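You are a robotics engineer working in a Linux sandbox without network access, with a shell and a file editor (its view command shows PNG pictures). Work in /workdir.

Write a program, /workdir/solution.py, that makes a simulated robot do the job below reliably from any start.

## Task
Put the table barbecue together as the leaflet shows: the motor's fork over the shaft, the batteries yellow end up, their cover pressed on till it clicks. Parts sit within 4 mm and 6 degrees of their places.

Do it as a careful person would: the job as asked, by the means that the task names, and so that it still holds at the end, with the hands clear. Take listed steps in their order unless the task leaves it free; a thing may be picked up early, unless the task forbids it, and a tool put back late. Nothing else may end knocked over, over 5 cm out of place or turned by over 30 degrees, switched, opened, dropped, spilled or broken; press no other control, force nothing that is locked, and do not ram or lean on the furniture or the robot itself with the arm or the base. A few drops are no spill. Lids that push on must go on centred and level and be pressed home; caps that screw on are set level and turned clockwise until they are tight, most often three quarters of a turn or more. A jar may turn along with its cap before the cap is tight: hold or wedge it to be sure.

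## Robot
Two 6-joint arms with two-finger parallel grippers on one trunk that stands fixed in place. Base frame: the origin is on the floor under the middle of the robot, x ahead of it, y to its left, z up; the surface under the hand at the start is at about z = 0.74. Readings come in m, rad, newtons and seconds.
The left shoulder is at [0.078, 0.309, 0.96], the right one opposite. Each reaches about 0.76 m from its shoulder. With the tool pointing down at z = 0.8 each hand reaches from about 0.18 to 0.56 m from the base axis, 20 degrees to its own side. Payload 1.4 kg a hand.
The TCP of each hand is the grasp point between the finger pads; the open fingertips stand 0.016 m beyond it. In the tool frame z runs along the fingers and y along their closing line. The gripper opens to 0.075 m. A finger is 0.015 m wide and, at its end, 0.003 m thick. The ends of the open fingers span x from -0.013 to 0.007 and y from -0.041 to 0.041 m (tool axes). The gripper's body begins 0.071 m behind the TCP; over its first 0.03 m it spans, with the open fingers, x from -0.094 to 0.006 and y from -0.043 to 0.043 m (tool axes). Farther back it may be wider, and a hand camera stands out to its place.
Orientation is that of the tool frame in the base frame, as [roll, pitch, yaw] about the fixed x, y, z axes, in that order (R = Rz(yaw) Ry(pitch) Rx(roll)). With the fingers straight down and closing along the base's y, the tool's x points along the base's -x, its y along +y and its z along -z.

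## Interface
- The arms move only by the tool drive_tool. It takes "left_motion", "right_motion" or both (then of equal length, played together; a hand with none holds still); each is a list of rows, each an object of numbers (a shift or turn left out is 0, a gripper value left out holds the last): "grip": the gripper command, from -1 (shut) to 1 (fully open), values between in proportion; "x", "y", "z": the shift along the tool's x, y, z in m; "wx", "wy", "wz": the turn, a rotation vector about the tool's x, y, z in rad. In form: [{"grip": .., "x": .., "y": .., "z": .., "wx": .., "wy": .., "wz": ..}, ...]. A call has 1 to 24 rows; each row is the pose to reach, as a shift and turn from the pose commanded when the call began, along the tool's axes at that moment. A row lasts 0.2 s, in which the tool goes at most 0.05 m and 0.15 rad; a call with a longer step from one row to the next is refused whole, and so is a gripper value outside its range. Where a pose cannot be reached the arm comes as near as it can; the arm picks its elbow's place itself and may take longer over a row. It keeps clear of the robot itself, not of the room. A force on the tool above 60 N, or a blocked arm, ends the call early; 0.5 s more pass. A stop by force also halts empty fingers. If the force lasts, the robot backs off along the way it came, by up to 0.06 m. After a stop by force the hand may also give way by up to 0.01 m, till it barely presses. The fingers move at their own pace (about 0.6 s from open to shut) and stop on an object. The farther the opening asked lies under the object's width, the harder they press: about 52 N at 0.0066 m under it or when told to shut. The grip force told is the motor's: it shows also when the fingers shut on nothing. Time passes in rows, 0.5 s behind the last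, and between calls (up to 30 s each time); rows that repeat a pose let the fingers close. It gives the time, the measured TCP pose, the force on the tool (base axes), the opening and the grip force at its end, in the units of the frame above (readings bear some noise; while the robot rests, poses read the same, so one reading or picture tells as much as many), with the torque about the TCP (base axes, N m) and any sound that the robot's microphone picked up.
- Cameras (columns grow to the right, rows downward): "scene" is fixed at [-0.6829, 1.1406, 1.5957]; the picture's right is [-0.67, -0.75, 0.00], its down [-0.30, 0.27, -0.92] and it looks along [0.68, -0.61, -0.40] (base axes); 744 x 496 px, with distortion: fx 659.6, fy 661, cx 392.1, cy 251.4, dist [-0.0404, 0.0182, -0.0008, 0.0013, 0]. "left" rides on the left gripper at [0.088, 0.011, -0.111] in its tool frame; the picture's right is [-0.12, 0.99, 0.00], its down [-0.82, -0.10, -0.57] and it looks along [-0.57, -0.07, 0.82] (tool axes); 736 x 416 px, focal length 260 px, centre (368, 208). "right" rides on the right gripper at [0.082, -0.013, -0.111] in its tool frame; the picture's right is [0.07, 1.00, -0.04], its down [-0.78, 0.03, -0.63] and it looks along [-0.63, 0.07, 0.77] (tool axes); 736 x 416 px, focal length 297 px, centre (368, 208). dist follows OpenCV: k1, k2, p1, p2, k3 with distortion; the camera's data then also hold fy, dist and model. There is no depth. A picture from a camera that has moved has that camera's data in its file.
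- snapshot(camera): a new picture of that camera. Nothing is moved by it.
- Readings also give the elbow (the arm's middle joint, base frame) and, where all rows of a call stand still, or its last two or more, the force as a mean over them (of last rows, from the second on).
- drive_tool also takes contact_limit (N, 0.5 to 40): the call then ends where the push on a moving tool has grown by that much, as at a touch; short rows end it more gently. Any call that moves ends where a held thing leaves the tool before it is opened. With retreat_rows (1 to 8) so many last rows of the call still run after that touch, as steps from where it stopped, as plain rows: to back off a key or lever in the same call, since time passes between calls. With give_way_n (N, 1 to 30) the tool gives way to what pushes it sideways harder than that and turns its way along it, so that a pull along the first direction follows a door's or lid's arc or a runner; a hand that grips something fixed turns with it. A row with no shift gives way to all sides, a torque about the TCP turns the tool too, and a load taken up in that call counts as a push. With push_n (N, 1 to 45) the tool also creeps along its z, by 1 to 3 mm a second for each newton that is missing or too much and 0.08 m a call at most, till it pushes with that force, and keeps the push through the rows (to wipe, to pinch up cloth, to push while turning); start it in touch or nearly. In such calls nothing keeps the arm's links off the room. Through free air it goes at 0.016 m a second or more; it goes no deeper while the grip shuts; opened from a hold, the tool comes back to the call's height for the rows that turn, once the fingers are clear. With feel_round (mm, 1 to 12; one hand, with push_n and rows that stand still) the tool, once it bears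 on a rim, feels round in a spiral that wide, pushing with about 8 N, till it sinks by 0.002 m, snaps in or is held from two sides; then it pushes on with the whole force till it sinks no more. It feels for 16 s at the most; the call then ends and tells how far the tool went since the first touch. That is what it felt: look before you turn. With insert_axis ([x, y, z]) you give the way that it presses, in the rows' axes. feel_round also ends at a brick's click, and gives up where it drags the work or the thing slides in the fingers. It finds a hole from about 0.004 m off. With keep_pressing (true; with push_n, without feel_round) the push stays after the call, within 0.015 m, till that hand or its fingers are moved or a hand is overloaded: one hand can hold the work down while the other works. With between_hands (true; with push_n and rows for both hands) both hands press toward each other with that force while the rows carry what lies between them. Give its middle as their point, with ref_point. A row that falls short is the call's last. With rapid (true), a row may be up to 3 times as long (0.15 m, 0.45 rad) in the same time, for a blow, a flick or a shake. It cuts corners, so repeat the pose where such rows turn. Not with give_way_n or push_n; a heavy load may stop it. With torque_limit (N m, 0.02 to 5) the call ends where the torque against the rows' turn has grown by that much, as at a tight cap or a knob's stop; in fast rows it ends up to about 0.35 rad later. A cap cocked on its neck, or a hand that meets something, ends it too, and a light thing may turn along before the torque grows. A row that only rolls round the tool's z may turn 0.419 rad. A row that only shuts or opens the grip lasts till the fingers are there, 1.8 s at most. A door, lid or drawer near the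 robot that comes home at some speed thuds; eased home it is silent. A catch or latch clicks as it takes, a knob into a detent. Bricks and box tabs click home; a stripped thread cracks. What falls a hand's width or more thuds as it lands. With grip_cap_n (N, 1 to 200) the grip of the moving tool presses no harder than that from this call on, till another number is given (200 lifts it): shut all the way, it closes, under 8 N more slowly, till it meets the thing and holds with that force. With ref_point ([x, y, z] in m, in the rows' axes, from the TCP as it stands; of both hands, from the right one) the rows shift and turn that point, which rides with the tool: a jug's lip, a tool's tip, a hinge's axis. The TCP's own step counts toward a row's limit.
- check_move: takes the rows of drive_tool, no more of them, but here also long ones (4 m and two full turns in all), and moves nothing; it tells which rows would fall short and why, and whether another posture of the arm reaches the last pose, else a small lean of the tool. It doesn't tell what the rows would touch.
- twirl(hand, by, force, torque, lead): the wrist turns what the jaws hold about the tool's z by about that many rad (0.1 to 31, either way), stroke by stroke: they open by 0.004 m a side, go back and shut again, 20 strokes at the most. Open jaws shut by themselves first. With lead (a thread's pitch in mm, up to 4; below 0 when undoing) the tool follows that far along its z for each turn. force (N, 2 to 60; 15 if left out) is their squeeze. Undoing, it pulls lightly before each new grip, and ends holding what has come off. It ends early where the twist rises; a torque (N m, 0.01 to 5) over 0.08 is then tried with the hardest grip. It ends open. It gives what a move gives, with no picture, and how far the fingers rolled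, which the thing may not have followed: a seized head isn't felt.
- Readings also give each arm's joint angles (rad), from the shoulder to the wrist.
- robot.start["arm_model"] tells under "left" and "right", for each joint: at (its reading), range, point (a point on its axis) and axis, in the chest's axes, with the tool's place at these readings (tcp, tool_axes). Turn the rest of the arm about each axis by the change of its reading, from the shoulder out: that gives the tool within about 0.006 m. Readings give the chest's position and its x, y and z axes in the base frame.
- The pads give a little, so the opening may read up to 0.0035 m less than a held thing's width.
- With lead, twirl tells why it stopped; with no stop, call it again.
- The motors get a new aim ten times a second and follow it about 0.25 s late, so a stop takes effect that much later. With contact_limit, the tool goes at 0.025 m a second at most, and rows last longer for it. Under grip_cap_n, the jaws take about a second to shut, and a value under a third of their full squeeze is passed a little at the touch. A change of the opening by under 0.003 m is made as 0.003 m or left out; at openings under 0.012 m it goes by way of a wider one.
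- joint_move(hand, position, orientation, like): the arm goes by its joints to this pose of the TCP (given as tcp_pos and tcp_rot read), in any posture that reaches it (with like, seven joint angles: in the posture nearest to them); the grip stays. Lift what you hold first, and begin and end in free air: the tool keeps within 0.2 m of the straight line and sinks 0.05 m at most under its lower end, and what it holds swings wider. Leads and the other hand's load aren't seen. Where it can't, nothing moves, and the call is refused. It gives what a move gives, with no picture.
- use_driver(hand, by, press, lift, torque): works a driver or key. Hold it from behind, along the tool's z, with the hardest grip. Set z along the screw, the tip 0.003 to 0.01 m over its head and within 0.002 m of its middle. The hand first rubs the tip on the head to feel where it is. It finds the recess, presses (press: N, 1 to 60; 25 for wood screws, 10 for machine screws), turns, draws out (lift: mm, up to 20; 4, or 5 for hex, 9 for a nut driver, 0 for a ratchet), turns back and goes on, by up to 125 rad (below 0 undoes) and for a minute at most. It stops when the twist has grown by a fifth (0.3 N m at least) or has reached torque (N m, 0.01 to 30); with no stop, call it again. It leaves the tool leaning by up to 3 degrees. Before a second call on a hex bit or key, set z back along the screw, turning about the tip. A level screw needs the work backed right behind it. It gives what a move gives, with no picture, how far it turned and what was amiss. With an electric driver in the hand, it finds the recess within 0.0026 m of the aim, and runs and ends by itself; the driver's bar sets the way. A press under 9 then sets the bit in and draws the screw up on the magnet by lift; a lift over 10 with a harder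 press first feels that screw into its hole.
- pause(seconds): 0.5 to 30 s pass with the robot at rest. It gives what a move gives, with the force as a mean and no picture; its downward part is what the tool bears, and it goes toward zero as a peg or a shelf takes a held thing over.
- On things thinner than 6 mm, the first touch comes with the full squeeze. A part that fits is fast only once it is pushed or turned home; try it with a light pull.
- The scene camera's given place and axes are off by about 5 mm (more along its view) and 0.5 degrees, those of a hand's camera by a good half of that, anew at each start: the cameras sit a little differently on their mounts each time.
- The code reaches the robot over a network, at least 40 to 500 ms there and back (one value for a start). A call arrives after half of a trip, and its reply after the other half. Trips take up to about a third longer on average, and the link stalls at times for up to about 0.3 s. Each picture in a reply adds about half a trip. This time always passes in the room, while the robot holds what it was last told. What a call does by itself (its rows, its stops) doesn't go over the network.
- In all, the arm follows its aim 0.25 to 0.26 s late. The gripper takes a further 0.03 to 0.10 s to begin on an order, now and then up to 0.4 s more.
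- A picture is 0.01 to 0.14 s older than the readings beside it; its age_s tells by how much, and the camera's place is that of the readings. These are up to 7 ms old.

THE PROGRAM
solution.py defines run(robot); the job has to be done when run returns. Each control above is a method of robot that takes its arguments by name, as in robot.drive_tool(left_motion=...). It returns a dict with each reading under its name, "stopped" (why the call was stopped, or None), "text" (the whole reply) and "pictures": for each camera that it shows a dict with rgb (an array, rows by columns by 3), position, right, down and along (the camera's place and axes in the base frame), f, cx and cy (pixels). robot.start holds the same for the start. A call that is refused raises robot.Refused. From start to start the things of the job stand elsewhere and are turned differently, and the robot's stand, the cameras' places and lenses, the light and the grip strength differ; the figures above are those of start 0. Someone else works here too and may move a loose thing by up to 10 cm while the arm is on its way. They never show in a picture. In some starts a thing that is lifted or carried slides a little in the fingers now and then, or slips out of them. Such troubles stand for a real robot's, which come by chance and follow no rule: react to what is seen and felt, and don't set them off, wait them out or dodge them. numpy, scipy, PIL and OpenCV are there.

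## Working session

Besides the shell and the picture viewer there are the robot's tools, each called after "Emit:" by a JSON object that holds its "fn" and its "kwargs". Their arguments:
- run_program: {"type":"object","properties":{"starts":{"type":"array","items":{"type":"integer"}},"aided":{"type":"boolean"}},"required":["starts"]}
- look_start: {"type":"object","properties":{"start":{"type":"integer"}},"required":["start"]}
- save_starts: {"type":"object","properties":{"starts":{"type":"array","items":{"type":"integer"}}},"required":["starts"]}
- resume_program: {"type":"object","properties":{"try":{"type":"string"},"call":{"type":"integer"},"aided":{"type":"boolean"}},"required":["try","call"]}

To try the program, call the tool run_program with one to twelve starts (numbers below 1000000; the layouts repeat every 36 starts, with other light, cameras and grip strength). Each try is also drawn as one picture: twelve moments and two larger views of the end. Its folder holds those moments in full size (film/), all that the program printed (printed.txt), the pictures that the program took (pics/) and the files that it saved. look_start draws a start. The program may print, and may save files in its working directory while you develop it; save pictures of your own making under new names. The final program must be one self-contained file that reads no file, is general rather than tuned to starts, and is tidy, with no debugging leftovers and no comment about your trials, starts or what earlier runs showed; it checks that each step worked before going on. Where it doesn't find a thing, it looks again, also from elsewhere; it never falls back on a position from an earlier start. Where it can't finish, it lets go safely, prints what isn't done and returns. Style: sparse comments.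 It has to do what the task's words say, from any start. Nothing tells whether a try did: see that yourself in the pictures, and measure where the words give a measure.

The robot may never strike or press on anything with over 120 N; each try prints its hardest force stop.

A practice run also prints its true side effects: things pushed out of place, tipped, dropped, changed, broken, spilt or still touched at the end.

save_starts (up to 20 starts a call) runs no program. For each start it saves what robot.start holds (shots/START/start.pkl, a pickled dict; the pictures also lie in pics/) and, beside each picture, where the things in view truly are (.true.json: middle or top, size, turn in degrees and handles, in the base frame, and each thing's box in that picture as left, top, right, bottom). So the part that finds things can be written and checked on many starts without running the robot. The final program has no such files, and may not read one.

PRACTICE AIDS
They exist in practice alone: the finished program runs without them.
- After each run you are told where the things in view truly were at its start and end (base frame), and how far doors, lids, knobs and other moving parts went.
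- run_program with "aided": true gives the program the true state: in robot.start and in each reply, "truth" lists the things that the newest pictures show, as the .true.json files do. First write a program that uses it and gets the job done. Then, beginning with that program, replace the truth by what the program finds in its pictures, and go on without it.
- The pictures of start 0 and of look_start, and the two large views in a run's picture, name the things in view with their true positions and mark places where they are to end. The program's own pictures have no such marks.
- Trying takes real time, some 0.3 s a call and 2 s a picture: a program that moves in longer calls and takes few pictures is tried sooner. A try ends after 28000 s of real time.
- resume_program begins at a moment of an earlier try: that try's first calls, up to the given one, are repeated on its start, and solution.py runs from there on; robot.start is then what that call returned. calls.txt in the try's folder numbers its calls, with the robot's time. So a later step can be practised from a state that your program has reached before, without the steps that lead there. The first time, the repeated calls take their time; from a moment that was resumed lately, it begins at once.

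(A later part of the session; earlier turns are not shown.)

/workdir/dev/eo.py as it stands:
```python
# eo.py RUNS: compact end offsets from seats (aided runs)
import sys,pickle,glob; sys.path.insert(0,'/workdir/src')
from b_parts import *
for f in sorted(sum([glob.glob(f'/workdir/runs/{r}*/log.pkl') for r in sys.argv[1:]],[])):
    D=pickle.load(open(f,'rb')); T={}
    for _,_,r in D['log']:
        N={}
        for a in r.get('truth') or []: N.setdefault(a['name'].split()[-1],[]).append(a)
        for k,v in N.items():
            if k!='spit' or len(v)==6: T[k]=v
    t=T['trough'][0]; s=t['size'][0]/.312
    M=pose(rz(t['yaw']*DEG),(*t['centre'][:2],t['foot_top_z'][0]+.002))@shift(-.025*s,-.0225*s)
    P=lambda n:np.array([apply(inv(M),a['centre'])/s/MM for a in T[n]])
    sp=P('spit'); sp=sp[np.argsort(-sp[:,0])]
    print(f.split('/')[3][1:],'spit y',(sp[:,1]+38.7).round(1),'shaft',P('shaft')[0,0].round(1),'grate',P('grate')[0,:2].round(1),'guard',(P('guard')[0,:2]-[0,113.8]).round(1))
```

Emit:
{"fn": "run_program", "kwargs": {"starts": [153,154,155,156,157,158,159,160], "aided": true}}

```text
start 153: the program ran to its end; ended at 1229 s after 611 calls; force stops 0; side effects: none; picture: runs/034_start153/film.png
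truly, at the start (base frame, m): barbecue trough middle [0.51, -0.062, 0.828], turned -77.0 degrees; charcoal grate middle [0.303, -0.062, 0.776], turned -81.0 degrees; notched spit rest middle [0.361, -0.337, 0.785], turned 5.0 degrees; notched spit rest middle [0.357, -0.293, 0.785], turned 5.0 degrees; brass worm shaft middle [0.4, -0.411, 0.771], turned 7.0 degrees; red spit motor middle [0.268, -0.217, 0.781], turned -77.0 degrees; blue battery middle [0.372, -0.568, 0.773], turned 54.0 degrees; blue battery middle [0.439, -0.533, 0.773], turned -61.0 degrees; cogged spit middle [0.329, 0.354, 0.772], turned -59.0 degrees; cogged spit middle [0.352, 0.316, 0.772], turned -59.0 degrees; cogged spit middle [0.376, 0.277, 0.772], turned -58.0 degrees; cogged spit middle [0.398, 0.239, 0.772], turned -59.0 degrees; cogged spit middle [0.421, 0.2, 0.772], turned -60.0 degrees; cogged spit middle [0.444, 0.162, 0.772], turned -59.0 degrees; red cog guard middle [0.406, -0.477, 0.761], turned -1.0 degrees; battery cover middle [0.629, -0.378, 0.763], turned -100.0 degrees
truly, at the end (base frame, m): barbecue trough middle [0.345, -0.026, 0.828], turned -167.0 degrees; charcoal grate middle [0.364, 0.0, 0.823], turned 13.0 degrees; notched spit rest middle [0.348, 0.071, 0.861], turned 13.0 degrees; notched spit rest middle [0.38, -0.07, 0.861], turned 13.0 degrees; brass worm shaft middle [0.383, -0.091, 0.857], turned 13.0 degrees; red spit motor middle [0.24, -0.123, 0.851], turned -167.0 degrees; cogged spit middle [0.448, 0.055, 0.878], turned -168.0 degrees; cogged spit middle [0.41, 0.048, 0.878], turned -168.0 degrees; cogged spit middle [0.374, 0.039, 0.878], turned -168.0 degrees; cogged spit middle [0.338, 0.032, 0.878], turned -168.0 degrees; cogged spit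 middle [0.302, 0.023, 0.878], turned -168.0 degrees; cogged spit middle [0.265, 0.015, 0.878], turned -167.0 degrees; red cog guard middle [0.389, -0.106, 0.908], turned 13.0 degrees; battery cover middle [0.235, -0.125, 0.89], turned 12.0 degrees; shaft block middle [0.401, -0.411, 0.76], turned -83.0 degrees; slotted block middle [0.359, -0.315, 0.76], turned -85.0 degrees
grate:r1@-15 drag:r14/14>-167 grate:l14@10 c c rest:r35@0 rest:r37@20 slid19 shaft:r79@0 c motor:r15@20 battery:r79@0 cover:r16@30 x x press6! spit:l2@0 c spit:l2@0 spit:l3@10 guard:r79@0 The barbecue is put together. 2108s

start 154: the program ran to its end; ended at 1088 s after 679 calls; force stops 0; side effects: none; picture: runs/034_start154/film.png
truly, at the start (base frame, m): barbecue trough middle [0.497, 0.003, 0.821], turned -104.0 degrees; charcoal grate middle [0.289, 0.079, 0.766], turned -91.0 degrees; notched spit rest middle [0.41, -0.252, 0.775], turned -5.0 degrees; notched spit rest middle [0.414, -0.209, 0.775], turned -5.0 degrees; brass worm shaft middle [0.362, -0.323, 0.76], turned 171.0 degrees; red spit motor middle [0.262, -0.109, 0.771], turned -111.0 degrees; blue battery middle [0.513, -0.457, 0.762], turned 3.0 degrees; blue battery middle [0.202, -0.246, 0.762], turned -164.0 degrees; cogged spit middle [0.369, 0.543, 0.762], turned -85.0 degrees; cogged spit middle [0.372, 0.496, 0.762], turned -85.0 degrees; cogged spit middle [0.376, 0.45, 0.762], turned -85.0 degrees; cogged spit middle [0.38, 0.402, 0.762], turned -85.0 degrees; cogged spit middle [0.384, 0.355, 0.762], turned -85.0 degrees; cogged spit middle [0.388, 0.308, 0.762], turned -85.0 degrees; red cog guard middle [0.414, -0.392, 0.75], turned -3.0 degrees; battery cover middle [0.589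, -0.293, 0.752], turned -43.0 degrees
truly, at the end (base frame, m): barbecue trough middle [0.397, 0.019, 0.821], turned -130.0 degrees; charcoal grate middle [0.395, 0.053, 0.815], turned 50.0 degrees; notched spit rest middle [0.337, 0.103, 0.856], turned 50.0 degrees; notched spit rest middle [0.454, 0.005, 0.856], turned 50.0 degrees; brass worm shaft middle [0.469, -0.01, 0.851], turned -130.0 degrees; red spit motor middle [0.37, -0.132, 0.845], turned -130.0 degrees; cogged spit middle [0.429, 0.154, 0.874], turned -130.0 degrees; cogged spit middle [0.404, 0.124, 0.874], turned -130.0 degrees; cogged spit middle [0.38, 0.094, 0.874], turned -130.0 degrees; cogged spit middle [0.354, 0.064, 0.874], turned -130.0 degrees; cogged spit middle [0.328, 0.034, 0.874], turned -130.0 degrees; cogged spit middle [0.304, 0.003, 0.874], turned -130.0 degrees; red cog guard middle [0.485, -0.02, 0.905], turned 50.0 degrees; battery cover middle [0.366, -0.136, 0.887], turned -130.0 degrees; spit rack middle [0.417, 0.429, 0.751], turned -85.0 degrees; shaft block middle [0.362, -0.323, 0.749], turned -99.0 degrees
grate:l12@-15 x x slid10 c drag:l6/6>-131 grate:l2@0 rest:r38@30 rest:r37@20 slid4 shaft:r81@20 motor:r14@10 battery:r35@0 battery:r187@-30 slid-4 x x ? cover:r5@30 press22! spit:l2@0 c spit:l2@0 c spit:l2@0 c c spit:l2@0 c spit:l2@0 c guard:r104@30 The barbecue is put together. 1958s

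start 155: the program ran to its end; ended at 1013 s after 634 calls; force stops 0; side effects: none; picture: runs/034_start155/film.png
truly, at the start (base frame, m): barbecue trough middle [0.562, -0.117, 0.815], turned -92.0 degrees; charcoal grate middle [0.36, -0.063, 0.761], turned -100.0 degrees; notched spit rest middle [0.416, -0.341, 0.77], turned 15.0 degrees; notched spit rest middle [0.406, -0.303, 0.77], turned 15.0 degrees; brass worm shaft middle [0.378, -0.429, 0.755], turned 178.0 degrees; red spit motor middle [0.373, -0.231, 0.766], turned -113.0 degrees; blue battery middle [0.571, -0.56, 0.757], turned -9.0 degrees; blue battery middle [0.704, -0.233, 0.757], turned 79.0 degrees; cogged spit middle [0.493, 0.359, 0.757], turned -98.0 degrees; cogged spit middle [0.486, 0.313, 0.757], turned -98.0 degrees; cogged spit middle [0.48, 0.266, 0.757], turned -98.0 degrees; cogged spit middle [0.473, 0.221, 0.757], turned -98.0 degrees; cogged spit middle [0.467, 0.175, 0.757], turned -98.0 degrees; cogged spit middle [0.46, 0.129, 0.757], turned -98.0 degrees; red cog guard middle [0.375, -0.573, 0.745], turned -5.0 degrees; battery cover middle [0.614, -0.378, 0.747], turned -99.0 degrees
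truly, at the end (base frame, m): barbecue trough middle [0.424, -0.072, 0.815], turned -171.0 degrees; charcoal grate middle [0.445, -0.045, 0.809], turned -171.0 degrees; notched spit rest middle [0.433, 0.029, 0.849], turned 9.0 degrees; notched spit rest middle [0.457, -0.12, 0.849], turned 10.0 degrees; brass worm shaft middle [0.462, -0.141, 0.845], turned -170.0 degrees; red spit motor middle [0.308, -0.166, 0.838], turned -170.0 degrees; cogged spit middle [0.535, 0.01, 0.867], turned -171.0 degrees; cogged spit middle [0.497, 0.002, 0.867], turned -171.0 degrees; cogged spit middle [0.458, -0.005, 0.867], turned -171.0 degrees; cogged spit middle [0.42, -0.013, 0.867], turned -171.0 degrees; cogged spit middle [0.382, -0.019, 0.867], turned -171.0 degrees; cogged spit middle [0.343, -0.025, 0.867], turned -171.0 degrees; red cog guard middle [0.465, -0.159, 0.897], turned 10.0 degrees; battery cover middle [0.303, -0.167, 0.879], turned 9.0 degrees; shaft block middle [0.378, -0.429, 0.745], turned -92.0 degrees; slotted block middle [0.411, -0.322, 0.745], turned -75.0 degrees
grate:r27@30 slid1 c c c slid5 drag:r16/16>-173 grate:r15@20 c rest:r36@10 rest:r37@20 shaft:r79@0 motor:r24@0 battery:r82@30 battery:r194@47 cover:r16@30 press28! spit:l3@10 spit:l4@20 spit:l5@30 [spit LOST #517] found[10 26 29 -2  0 -1] spit:l5@30 slid-3 c c c spit:l6@40 guard:r113@10 The barbecue is put together. 1842s

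start 156: the program ran to its end; ended at 1010 s after 644 calls; force stops 0; side effects: none; picture: runs/034_start156/film.png
truly, at the start (base frame, m): barbecue trough middle [0.622, -0.121, 0.82], turned 19.0 degrees; charcoal grate middle [0.337, -0.003, 0.768], turned -115.0 degrees; notched spit rest middle [0.328, -0.32, 0.776], turned -3.0 degrees; notched spit rest middle [0.33, -0.276, 0.776], turned -3.0 degrees; brass worm shaft middle [0.325, -0.4, 0.762], turned -174.0 degrees; red spit motor middle [0.352, -0.219, 0.772], turned 91.0 degrees; blue battery middle [0.496, -0.307, 0.764], turned -84.0 degrees; blue battery middle [0.582, -0.491, 0.764], turned 108.0 degrees; cogged spit middle [0.441, 0.394, 0.763], turned -96.0 degrees; cogged spit middle [0.436, 0.35, 0.763], turned -96.0 degrees; cogged spit middle [0.432, 0.305, 0.763], turned -96.0 degrees; cogged spit middle [0.427, 0.261, 0.763], turned -96.0 degrees; cogged spit middle [0.422, 0.215, 0.763], turned -96.0 degrees; cogged spit middle [0.418, 0.171, 0.763], turned -96.0 degrees; red cog guard middle [0.335, -0.472, 0.753], turned 8.0 degrees; battery cover middle [0.365, -0.584, 0.754], turned 51.0 degrees
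truly, at the end (base frame, m): barbecue trough middle [0.393, -0.035, 0.82], turned -173.0 degrees; charcoal grate middle [0.415, -0.011, 0.814], turned 7.0 degrees; notched spit rest middle [0.422, -0.083, 0.853], turned 7.0 degrees; notched spit rest middle [0.406, 0.062, 0.853], turned 7.0 degrees; brass worm shaft middle [0.427, -0.103, 0.849], turned -173.0 degrees; red spit motor middle [0.275, -0.122, 0.842], turned -173.0 degrees; cogged spit middle [0.502, 0.037, 0.87], turned -174.0 degrees; cogged spit middle [0.467, 0.03, 0.87], turned -174.0 degrees; cogged spit middle [0.428, 0.027, 0.87], turned -174.0 degrees; cogged spit middle [0.391, 0.022, 0.87], turned -174.0 degrees; cogged spit middle [0.354, 0.018, 0.87], turned -174.0 degrees; cogged spit middle [0.317, 0.014, 0.87], turned -174.0 degrees; red cog guard middle [0.428, -0.12, 0.9], turned 7.0 degrees; battery cover middle [0.27, -0.123, 0.882], turned -174.0 degrees; shaft block middle [0.325, -0.401, 0.752], turned -84.0 degrees; slotted block middle [0.328, -0.299, 0.752], turned -92.0 degrees
grate:r6@40 drag:r21/21>-170 grate:r15@20 rest:r36@10 rest:r38@30 slid21 [spit rest LOST #178] found[ 1  6 30  1  1  0] rest:r38@30 shaft:r79@0 motor:r13@0 battery:r79@0 battery:r214@30 cover:r13@0 press34! spit:l3@10 c c spit:l3@10 spit:l4@20 spit:l5@30 slid-3 x x c c c spit:l6@40 guard:r124@10 The barbecue is put together. 1950s

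start 157: the program ran to its end; ended at 477 s after 223 calls; force stops 0; side effects: foukou grate is still touched; picture: runs/034_start157/film.png
truly, at the start (base frame, m): barbecue trough middle [0.735, -0.023, 0.827], turned -3.0 degrees; charcoal grate middle [0.346, -0.022, 0.772], turned -89.0 degrees; notched spit rest middle [0.407, -0.314, 0.781], turned 6.0 degrees; notched spit rest middle [0.402, -0.271, 0.781], turned 6.0 degrees; brass worm shaft middle [0.39, -0.415, 0.766], turned -167.0 degrees; red spit motor middle [0.378, -0.192, 0.777], turned -89.0 degrees; blue battery middle [0.603, -0.277, 0.768], turned 46.0 degrees; blue battery middle [0.506, -0.155, 0.768], turned -12.0 degrees; cogged spit middle [0.356, 0.421, 0.767], turned -82.0 degrees; cogged spit middle [0.363, 0.375, 0.767], turned -82.0 degrees; cogged spit middle [0.37, 0.327, 0.767], turned -82.0 degrees; cogged spit middle [0.377, 0.28, 0.767], turned -81.0 degrees; cogged spit middle [0.383, 0.234, 0.767], turned -82.0 degrees; cogged spit middle [0.39, 0.187, 0.767], turned -82.0 degrees; red cog guard middle [0.488, -0.549, 0.756], turned -8.0 degrees; battery cover middle [0.756, -0.289, 0.758], turned 20.0 degrees
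truly, at the end (base frame, m): barbecue trough middle [0.654, 0.057, 0.827], turned -76.0 degrees; charcoal grate middle [0.63, 0.079, 0.885], turned -76.0 degrees; notched spit rest middle [0.407, -0.314, 0.781], turned 6.0 degrees; notched spit rest middle [0.402, -0.271, 0.781], turned 6.0 degrees; brass worm shaft middle [0.39, -0.415, 0.766], turned -167.0 degrees; red spit motor middle [0.378, -0.192, 0.777], turned -89.0 degrees; blue battery middle [0.603, -0.277, 0.768], turned 46.0 degrees; blue battery middle [0.506, -0.155, 0.768], turned -12.0 degrees; cogged spit middle [0.356, 0.421, 0.767], turned -82.0 degrees; cogged spit middle [0.363, 0.375, 0.767], turned -82.0 degrees; cogged spit middle [0.37, 0.328, 0.767], turned -82.0 degrees; cogged spit middle [0.377, 0.281, 0.767], turned -81.0 degrees; cogged spit middle [0.384, 0.234, 0.767], turned -82.0 degrees; cogged spit middle [0.391, 0.187, 0.767], turned -82.0 degrees; red cog guard middle [0.488, -0.549, 0.756], turned -8.0 degrees; battery cover middle [0.756, -0.289, 0.758], turned 20.0 degrees
drag:r12/12>-74 grate:l5@30 slid-3 x x x x x x x x x x x x x x x x [grate does not go into its seat #151] back grate:r28@40 [right arm finds no free way #174] back grate:l7@47 [trough LOST #203] found[109  40  -1   0   0  -3] slid1 [left arm was stopped #223] back [left arm finds no free way #223] back [left arm finds no free way #223] Not done: grate, spit rest, spit rest, worm shaft, motor, battery, battery, battery cover, spit, spit, spit, spit, spit, spit, cog guard, the cover's click. 1229s

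start 158: the program ran to its end; ended at 1034 s after 650 calls; force stops 0; side effects: none; picture: runs/034_start158/film.png
truly, at the start (base frame, m): barbecue trough middle [0.501, -0.098, 0.824], turned -94.0 degrees; charcoal grate middle [0.311, -0.058, 0.769], turned -93.0 degrees; notched spit rest middle [0.333, -0.38, 0.778], turned 6.0 degrees; notched spit rest middle [0.329, -0.34, 0.778], turned 6.0 degrees; brass worm shaft middle [0.417, -0.442, 0.763], turned -169.0 degrees; red spit motor middle [0.319, -0.256, 0.774], turned 47.0 degrees; blue battery middle [0.593, -0.383, 0.765], turned 69.0 degrees; blue battery middle [0.625, -0.329, 0.765], turned 22.0 degrees; cogged spit middle [0.372, 0.361, 0.764], turned -89.0 degrees; cogged spit middle [0.373, 0.314, 0.764], turned -89.0 degrees; cogged spit middle [0.374, 0.267, 0.764], turned -89.0 degrees; cogged spit middle [0.375, 0.22, 0.764], turned -89.0 degrees; cogged spit middle [0.376, 0.172, 0.764], turned -89.0 degrees; cogged spit middle [0.377, 0.125, 0.764], turned -89.0 degrees; red cog guard middle [0.371, -0.553, 0.753], turned 173.0 degrees; battery cover middle [0.623, -0.541, 0.755], turned 142.0 degrees
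truly, at the end (base frame, m): barbecue trough middle [0.39, -0.057, 0.824], turned -165.0 degrees; charcoal grate middle [0.407, -0.028, 0.818], turned -166.0 degrees; notched spit rest middle [0.39, 0.046, 0.859], turned 15.0 degrees; notched spit rest middle [0.427, -0.102, 0.859], turned 15.0 degrees; brass worm shaft middle [0.432, -0.123, 0.854], turned -165.0 degrees; red spit motor middle [0.28, -0.163, 0.848], turned -165.0 degrees; cogged spit middle [0.495, 0.032, 0.877], turned -165.0 degrees; cogged spit middle [0.456, 0.024, 0.877], turned -165.0 degrees; cogged spit middle [0.419, 0.013, 0.877], turned -166.0 degrees; cogged spit middle [0.381, 0.004, 0.877], turned -166.0 degrees; cogged spit middle [0.341, -0.006, 0.877], turned -166.0 degrees; cogged spit middle [0.304, -0.016, 0.877], turned -166.0 degrees; red cog guard middle [0.439, -0.14, 0.908], turned -165.0 degrees; battery cover middle [0.275, -0.165, 0.889], turned -166.0 degrees; slotted block middle [0.33, -0.361, 0.752], turned -84.0 degrees; shaft block middle [0.417, -0.441, 0.752], turned -78.0 degrees
grate:r16@30 drag:r12/12>-166 grate:r14@10 c rest:r36@10 slid7 slid10 rest:r37@20 [spit rest has moved #173] rest:r37@20 shaft:r79@0 ? motor:r35@0 [motor LOST #244] found[  78    9    0    0    0 -177] motor:r35@0 battery:r93@30 pullbattery cover[-0.4  1.2 -0.7 -1.2 -0.4 -1.5][-0.08  0.07 -0.  ] cover:r2@0 press34! spit:l3@10 c spit:l3@10 c c spit:l3@10 spit:l4@20 c spit:l5@30 c c c guard:r124@10 The barbecue is put together. 1955s

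start 159: the program ran to its end; ended at 1052 s after 678 calls; force stops 0; side effects: none; picture: runs/034_start159/film.png
truly, at the start (base frame, m): barbecue trough middle [0.529, -0.114, 0.82], turned -94.0 degrees; charcoal grate middle [0.32, -0.066, 0.764], turned -95.0 degrees; notched spit rest middle [0.331, -0.376, 0.773], turned -9.0 degrees; notched spit rest middle [0.338, -0.333, 0.773], turned -9.0 degrees; brass worm shaft middle [0.366, -0.45, 0.758], turned 179.0 degrees; red spit motor middle [0.306, -0.248, 0.769], turned 40.0 degrees; blue battery middle [0.664, -0.521, 0.76], turned -150.0 degrees; blue battery middle [0.53, -0.392, 0.76], turned 14.0 degrees; cogged spit middle [0.479, 0.346, 0.76], turned -91.0 degrees; cogged spit middle [0.478, 0.299, 0.76], turned -91.0 degrees; cogged spit middle [0.477, 0.25, 0.76], turned -91.0 degrees; cogged spit middle [0.476, 0.204, 0.76], turned -91.0 degrees; cogged spit middle [0.476, 0.156, 0.76], turned -91.0 degrees; cogged spit middle [0.475, 0.108, 0.76], turned -91.0 degrees; red cog guard middle [0.355, -0.568, 0.749], turned -154.0 degrees; battery cover middle [0.718, -0.325, 0.751], turned -15.0 degrees
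truly, at the end (base frame, m): barbecue trough middle [0.393, -0.071, 0.82], turned -176.0 degrees; charcoal grate middle [0.418, -0.046, 0.814], turned -176.0 degrees; notched spit rest middle [0.423, -0.123, 0.854], turned 4.0 degrees; notched spit rest middle [0.412, 0.032, 0.854], turned 4.0 degrees; brass worm shaft middle [0.422, -0.144, 0.85], turned -176.0 degrees; red spit motor middle [0.267, -0.156, 0.843], turned -176.0 degrees; cogged spit middle [0.513, 0.0, 0.872], turned -176.0 degrees; cogged spit middle [0.474, -0.003, 0.872], turned -175.0 degrees; cogged spit middle [0.433, -0.007, 0.872], turned -176.0 degrees; cogged spit middle [0.395, -0.009, 0.872], turned -176.0 degrees; cogged spit middle [0.356, -0.011, 0.872], turned -176.0 degrees; cogged spit middle [0.317, -0.014, 0.872], turned -176.0 degrees; red cog guard middle [0.427, -0.163, 0.904], turned -176.0 degrees; battery cover middle [0.262, -0.157, 0.885], turned -175.0 degrees; shaft block middle [0.366, -0.45, 0.748], turned -91.0 degrees; slotted block middle [0.334, -0.356, 0.748], turned -99.0 degrees
grate:r16@30 c drag:r16/16>-174 grate:r14@10 rest:r36@10 rest:r37@20 shaft:r79@0 x x c c motor:r35@0 x x x x x x x battery:r79@0 battery:r194@47 pullbattery cover[ 0.   1.2 -0.6 -1.4 -0.4 -2. ][-0.15  0.   -0.  ] cover:r13@0 press22! spit:l2@0 c c c spit:l2@0 spit:l3@10 spit:l4@20 c spit:l6@40 guard:r102@10 The barbecue is put together. 1990s

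start 160: the program ran to its end; ended at 961 s after 517 calls; force stops 0; side effects: foukou rest0 is still touched; pressed on foukou bench with the arm or base; picture: runs/034_start160/film.png
truly, at the start (base frame, m): barbecue trough middle [0.618, -0.041, 0.821], turned 0.0 degrees; charcoal grate middle [0.343, 0.007, 0.768], turned -92.0 degrees; notched spit rest middle [0.399, -0.3, 0.776], turned -16.0 degrees; notched spit rest middle [0.41, -0.259, 0.776], turned -16.0 degrees; brass worm shaft middle [0.382, -0.378, 0.762], turned 171.0 degrees; red spit motor middle [0.261, -0.167, 0.772], turned -34.0 degrees; blue battery middle [0.664, -0.426, 0.764], turned 10.0 degrees; blue battery middle [0.558, -0.25, 0.764], turned 2.0 degrees; cogged spit middle [0.468, 0.387, 0.763], turned -92.0 degrees; cogged spit middle [0.466, 0.342, 0.763], turned -92.0 degrees; cogged spit middle [0.464, 0.295, 0.763], turned -92.0 degrees; cogged spit middle [0.462, 0.25, 0.763], turned -92.0 degrees; cogged spit middle [0.46, 0.204, 0.763], turned -92.0 degrees; cogged spit middle [0.458, 0.158, 0.763], turned -92.0 degrees; red cog guard middle [0.321, -0.491, 0.752], turned 166.0 degrees; battery cover middle [0.58, -0.518, 0.754], turned 98.0 degrees
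truly, at the end (base frame, m): barbecue trough middle [0.371, -0.011, 0.821], turned -129.0 degrees; charcoal grate middle [0.371, 0.021, 0.815], turned 52.0 degrees; notched spit rest middle [0.28, -0.488, 0.99], turned -40.0 degrees; notched spit rest middle [0.412, -0.26, 0.776], turned -18.0 degrees; brass worm shaft middle [0.382, -0.378, 0.762], turned 171.0 degrees; red spit motor middle [0.261, -0.167, 0.772], turned -34.0 degrees; blue battery middle [0.664, -0.426, 0.764], turned 10.0 degrees; blue battery middle [0.557, -0.25, 0.764], turned 5.0 degrees; cogged spit middle [0.468, 0.387, 0.763], turned -92.0 degrees; cogged spit middle [0.466, 0.342, 0.763], turned -92.0 degrees; cogged spit middle [0.464, 0.296, 0.763], turned -92.0 degrees; cogged spit middle [0.462, 0.251, 0.763], turned -92.0 degrees; cogged spit middle [0.46, 0.204, 0.763], turned -92.0 degrees; cogged spit middle [0.458, 0.16, 0.763], turned -93.0 degrees; red cog guard middle [0.321, -0.491, 0.752], turned 166.0 degrees; battery cover middle [0.58, -0.518, 0.754], turned 98.0 degrees
grate:r6@40 c drag:l14/15>-126 grate:r14@10 [grate LOST #115] found[ 1  1 47  0  0 -1] grate:l4@20 rest:r37@20 slid13 slid2 x x slid-8 x x x x x x x x slid-4 x x x x x x [spit rest does not go into its seat #312] back x x x x x x x x x x x x x x x x [spit rest does not go into its seat #404] back x x x x x x x x x x x x x x x x [spit rest does not go into its seat #495] [right arm was stopped #497] [right arm was stopped #498] [right arm was stopped #499] [right arm was stopped #500] [right arm was stopped #501] slid1 [right arm was stopped #505] [right arm was stopped #509] [right arm was stopped #513] [right arm was stopped #514] Not done: spit rest, spit rest, worm shaft, motor, battery, battery, battery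 cover, spit, spit, spit, spit, spit, spit, cog guard, the cover's click. 1942s
```

```bash
cd /workdir && wc -l src/*.py && ls dev && python dev/eo.py 034 2>&1 | tail -20
```

```text
   247 src/a_geom.py
   236 src/b_parts.py
   258 src/c_view.py
   343 src/d_arm.py
   380 src/e_room.py
   274 src/f_find.py
   367 src/g_plan.py
   526 src/i_job.py
  2631 total
ba.pkl
ba.py
ba0.py
ba2.py
ba3.py
bt.py
build.py
c.py
ca.py
ce.py
crop.py
e1.py
e2.py
e3.py
ed.py
endoff.py
eo.py
fitg.py
ft.py
hook.py
kin.py
kin20.pkl
lay.py
leaf.pkl
leaf.py
lv.py
md.py
mk.py
mock.py
mont.py
mv.py
o.sh
old
params.json
pm.py
r0.py
r1.py
r2.py
r3.py
r4.py
r5.py
r6.py
r7.py
r8.py
refine.py
rel.py
replay.py
rp.py
sf.py
stiff.py
t1.py
t2.py
tr.py
truth.py
v.py
v.sh
vz.py
xlib.py
34_start153 spit y [1.3 1.9 1.2 2.5 1.8 3.6] shaft 1.9 grate [-0.2  0.7] guard [-0.7 -0.5]
34_start154 spit y [1.6 0.1 0.7 1.3 0.4 0.3] shaft 1.5 grate [ 0.8 -0.4] guard [-1.1 -0.8]
34_start155 spit y [ 2.3  2.5  2.5  0.5 -0.3 -2.2] shaft -1.7 grate [ 0.1 -0.8] guard [-1.8  0.7]
34_start156 spit y [1.6 2.1 2.7 2.2 4.1 1.3] shaft -1.2 grate [-0.5  0.7] guard [-0.1 -0. ]
34_start157 spit y [-157.6 -153.2 -148.7 -144.2 -139.7 -135.5] shaft 410.5 grate [-1.6  4.9] guard [ 560.8 -392.2]
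34_start158 spit y [0.7 0.6 1.3 2.4 1.4 3.7] shaft 2.0 grate [ 1.6 -0.6] guard [-0.3 -0.5]
34_start159 spit y [0.6 0.3 1.  1.7 0.6 0.3] shaft 1.8 grate [-1.  -0.1] guard [-1.8  0.5]
34_start160 spit y [  20.8   -5.6  -33.9  -60.9  -88.6 -115.6] shaft 306.0 grate [-0.1  2.2] guard [433.4 174.5]
```

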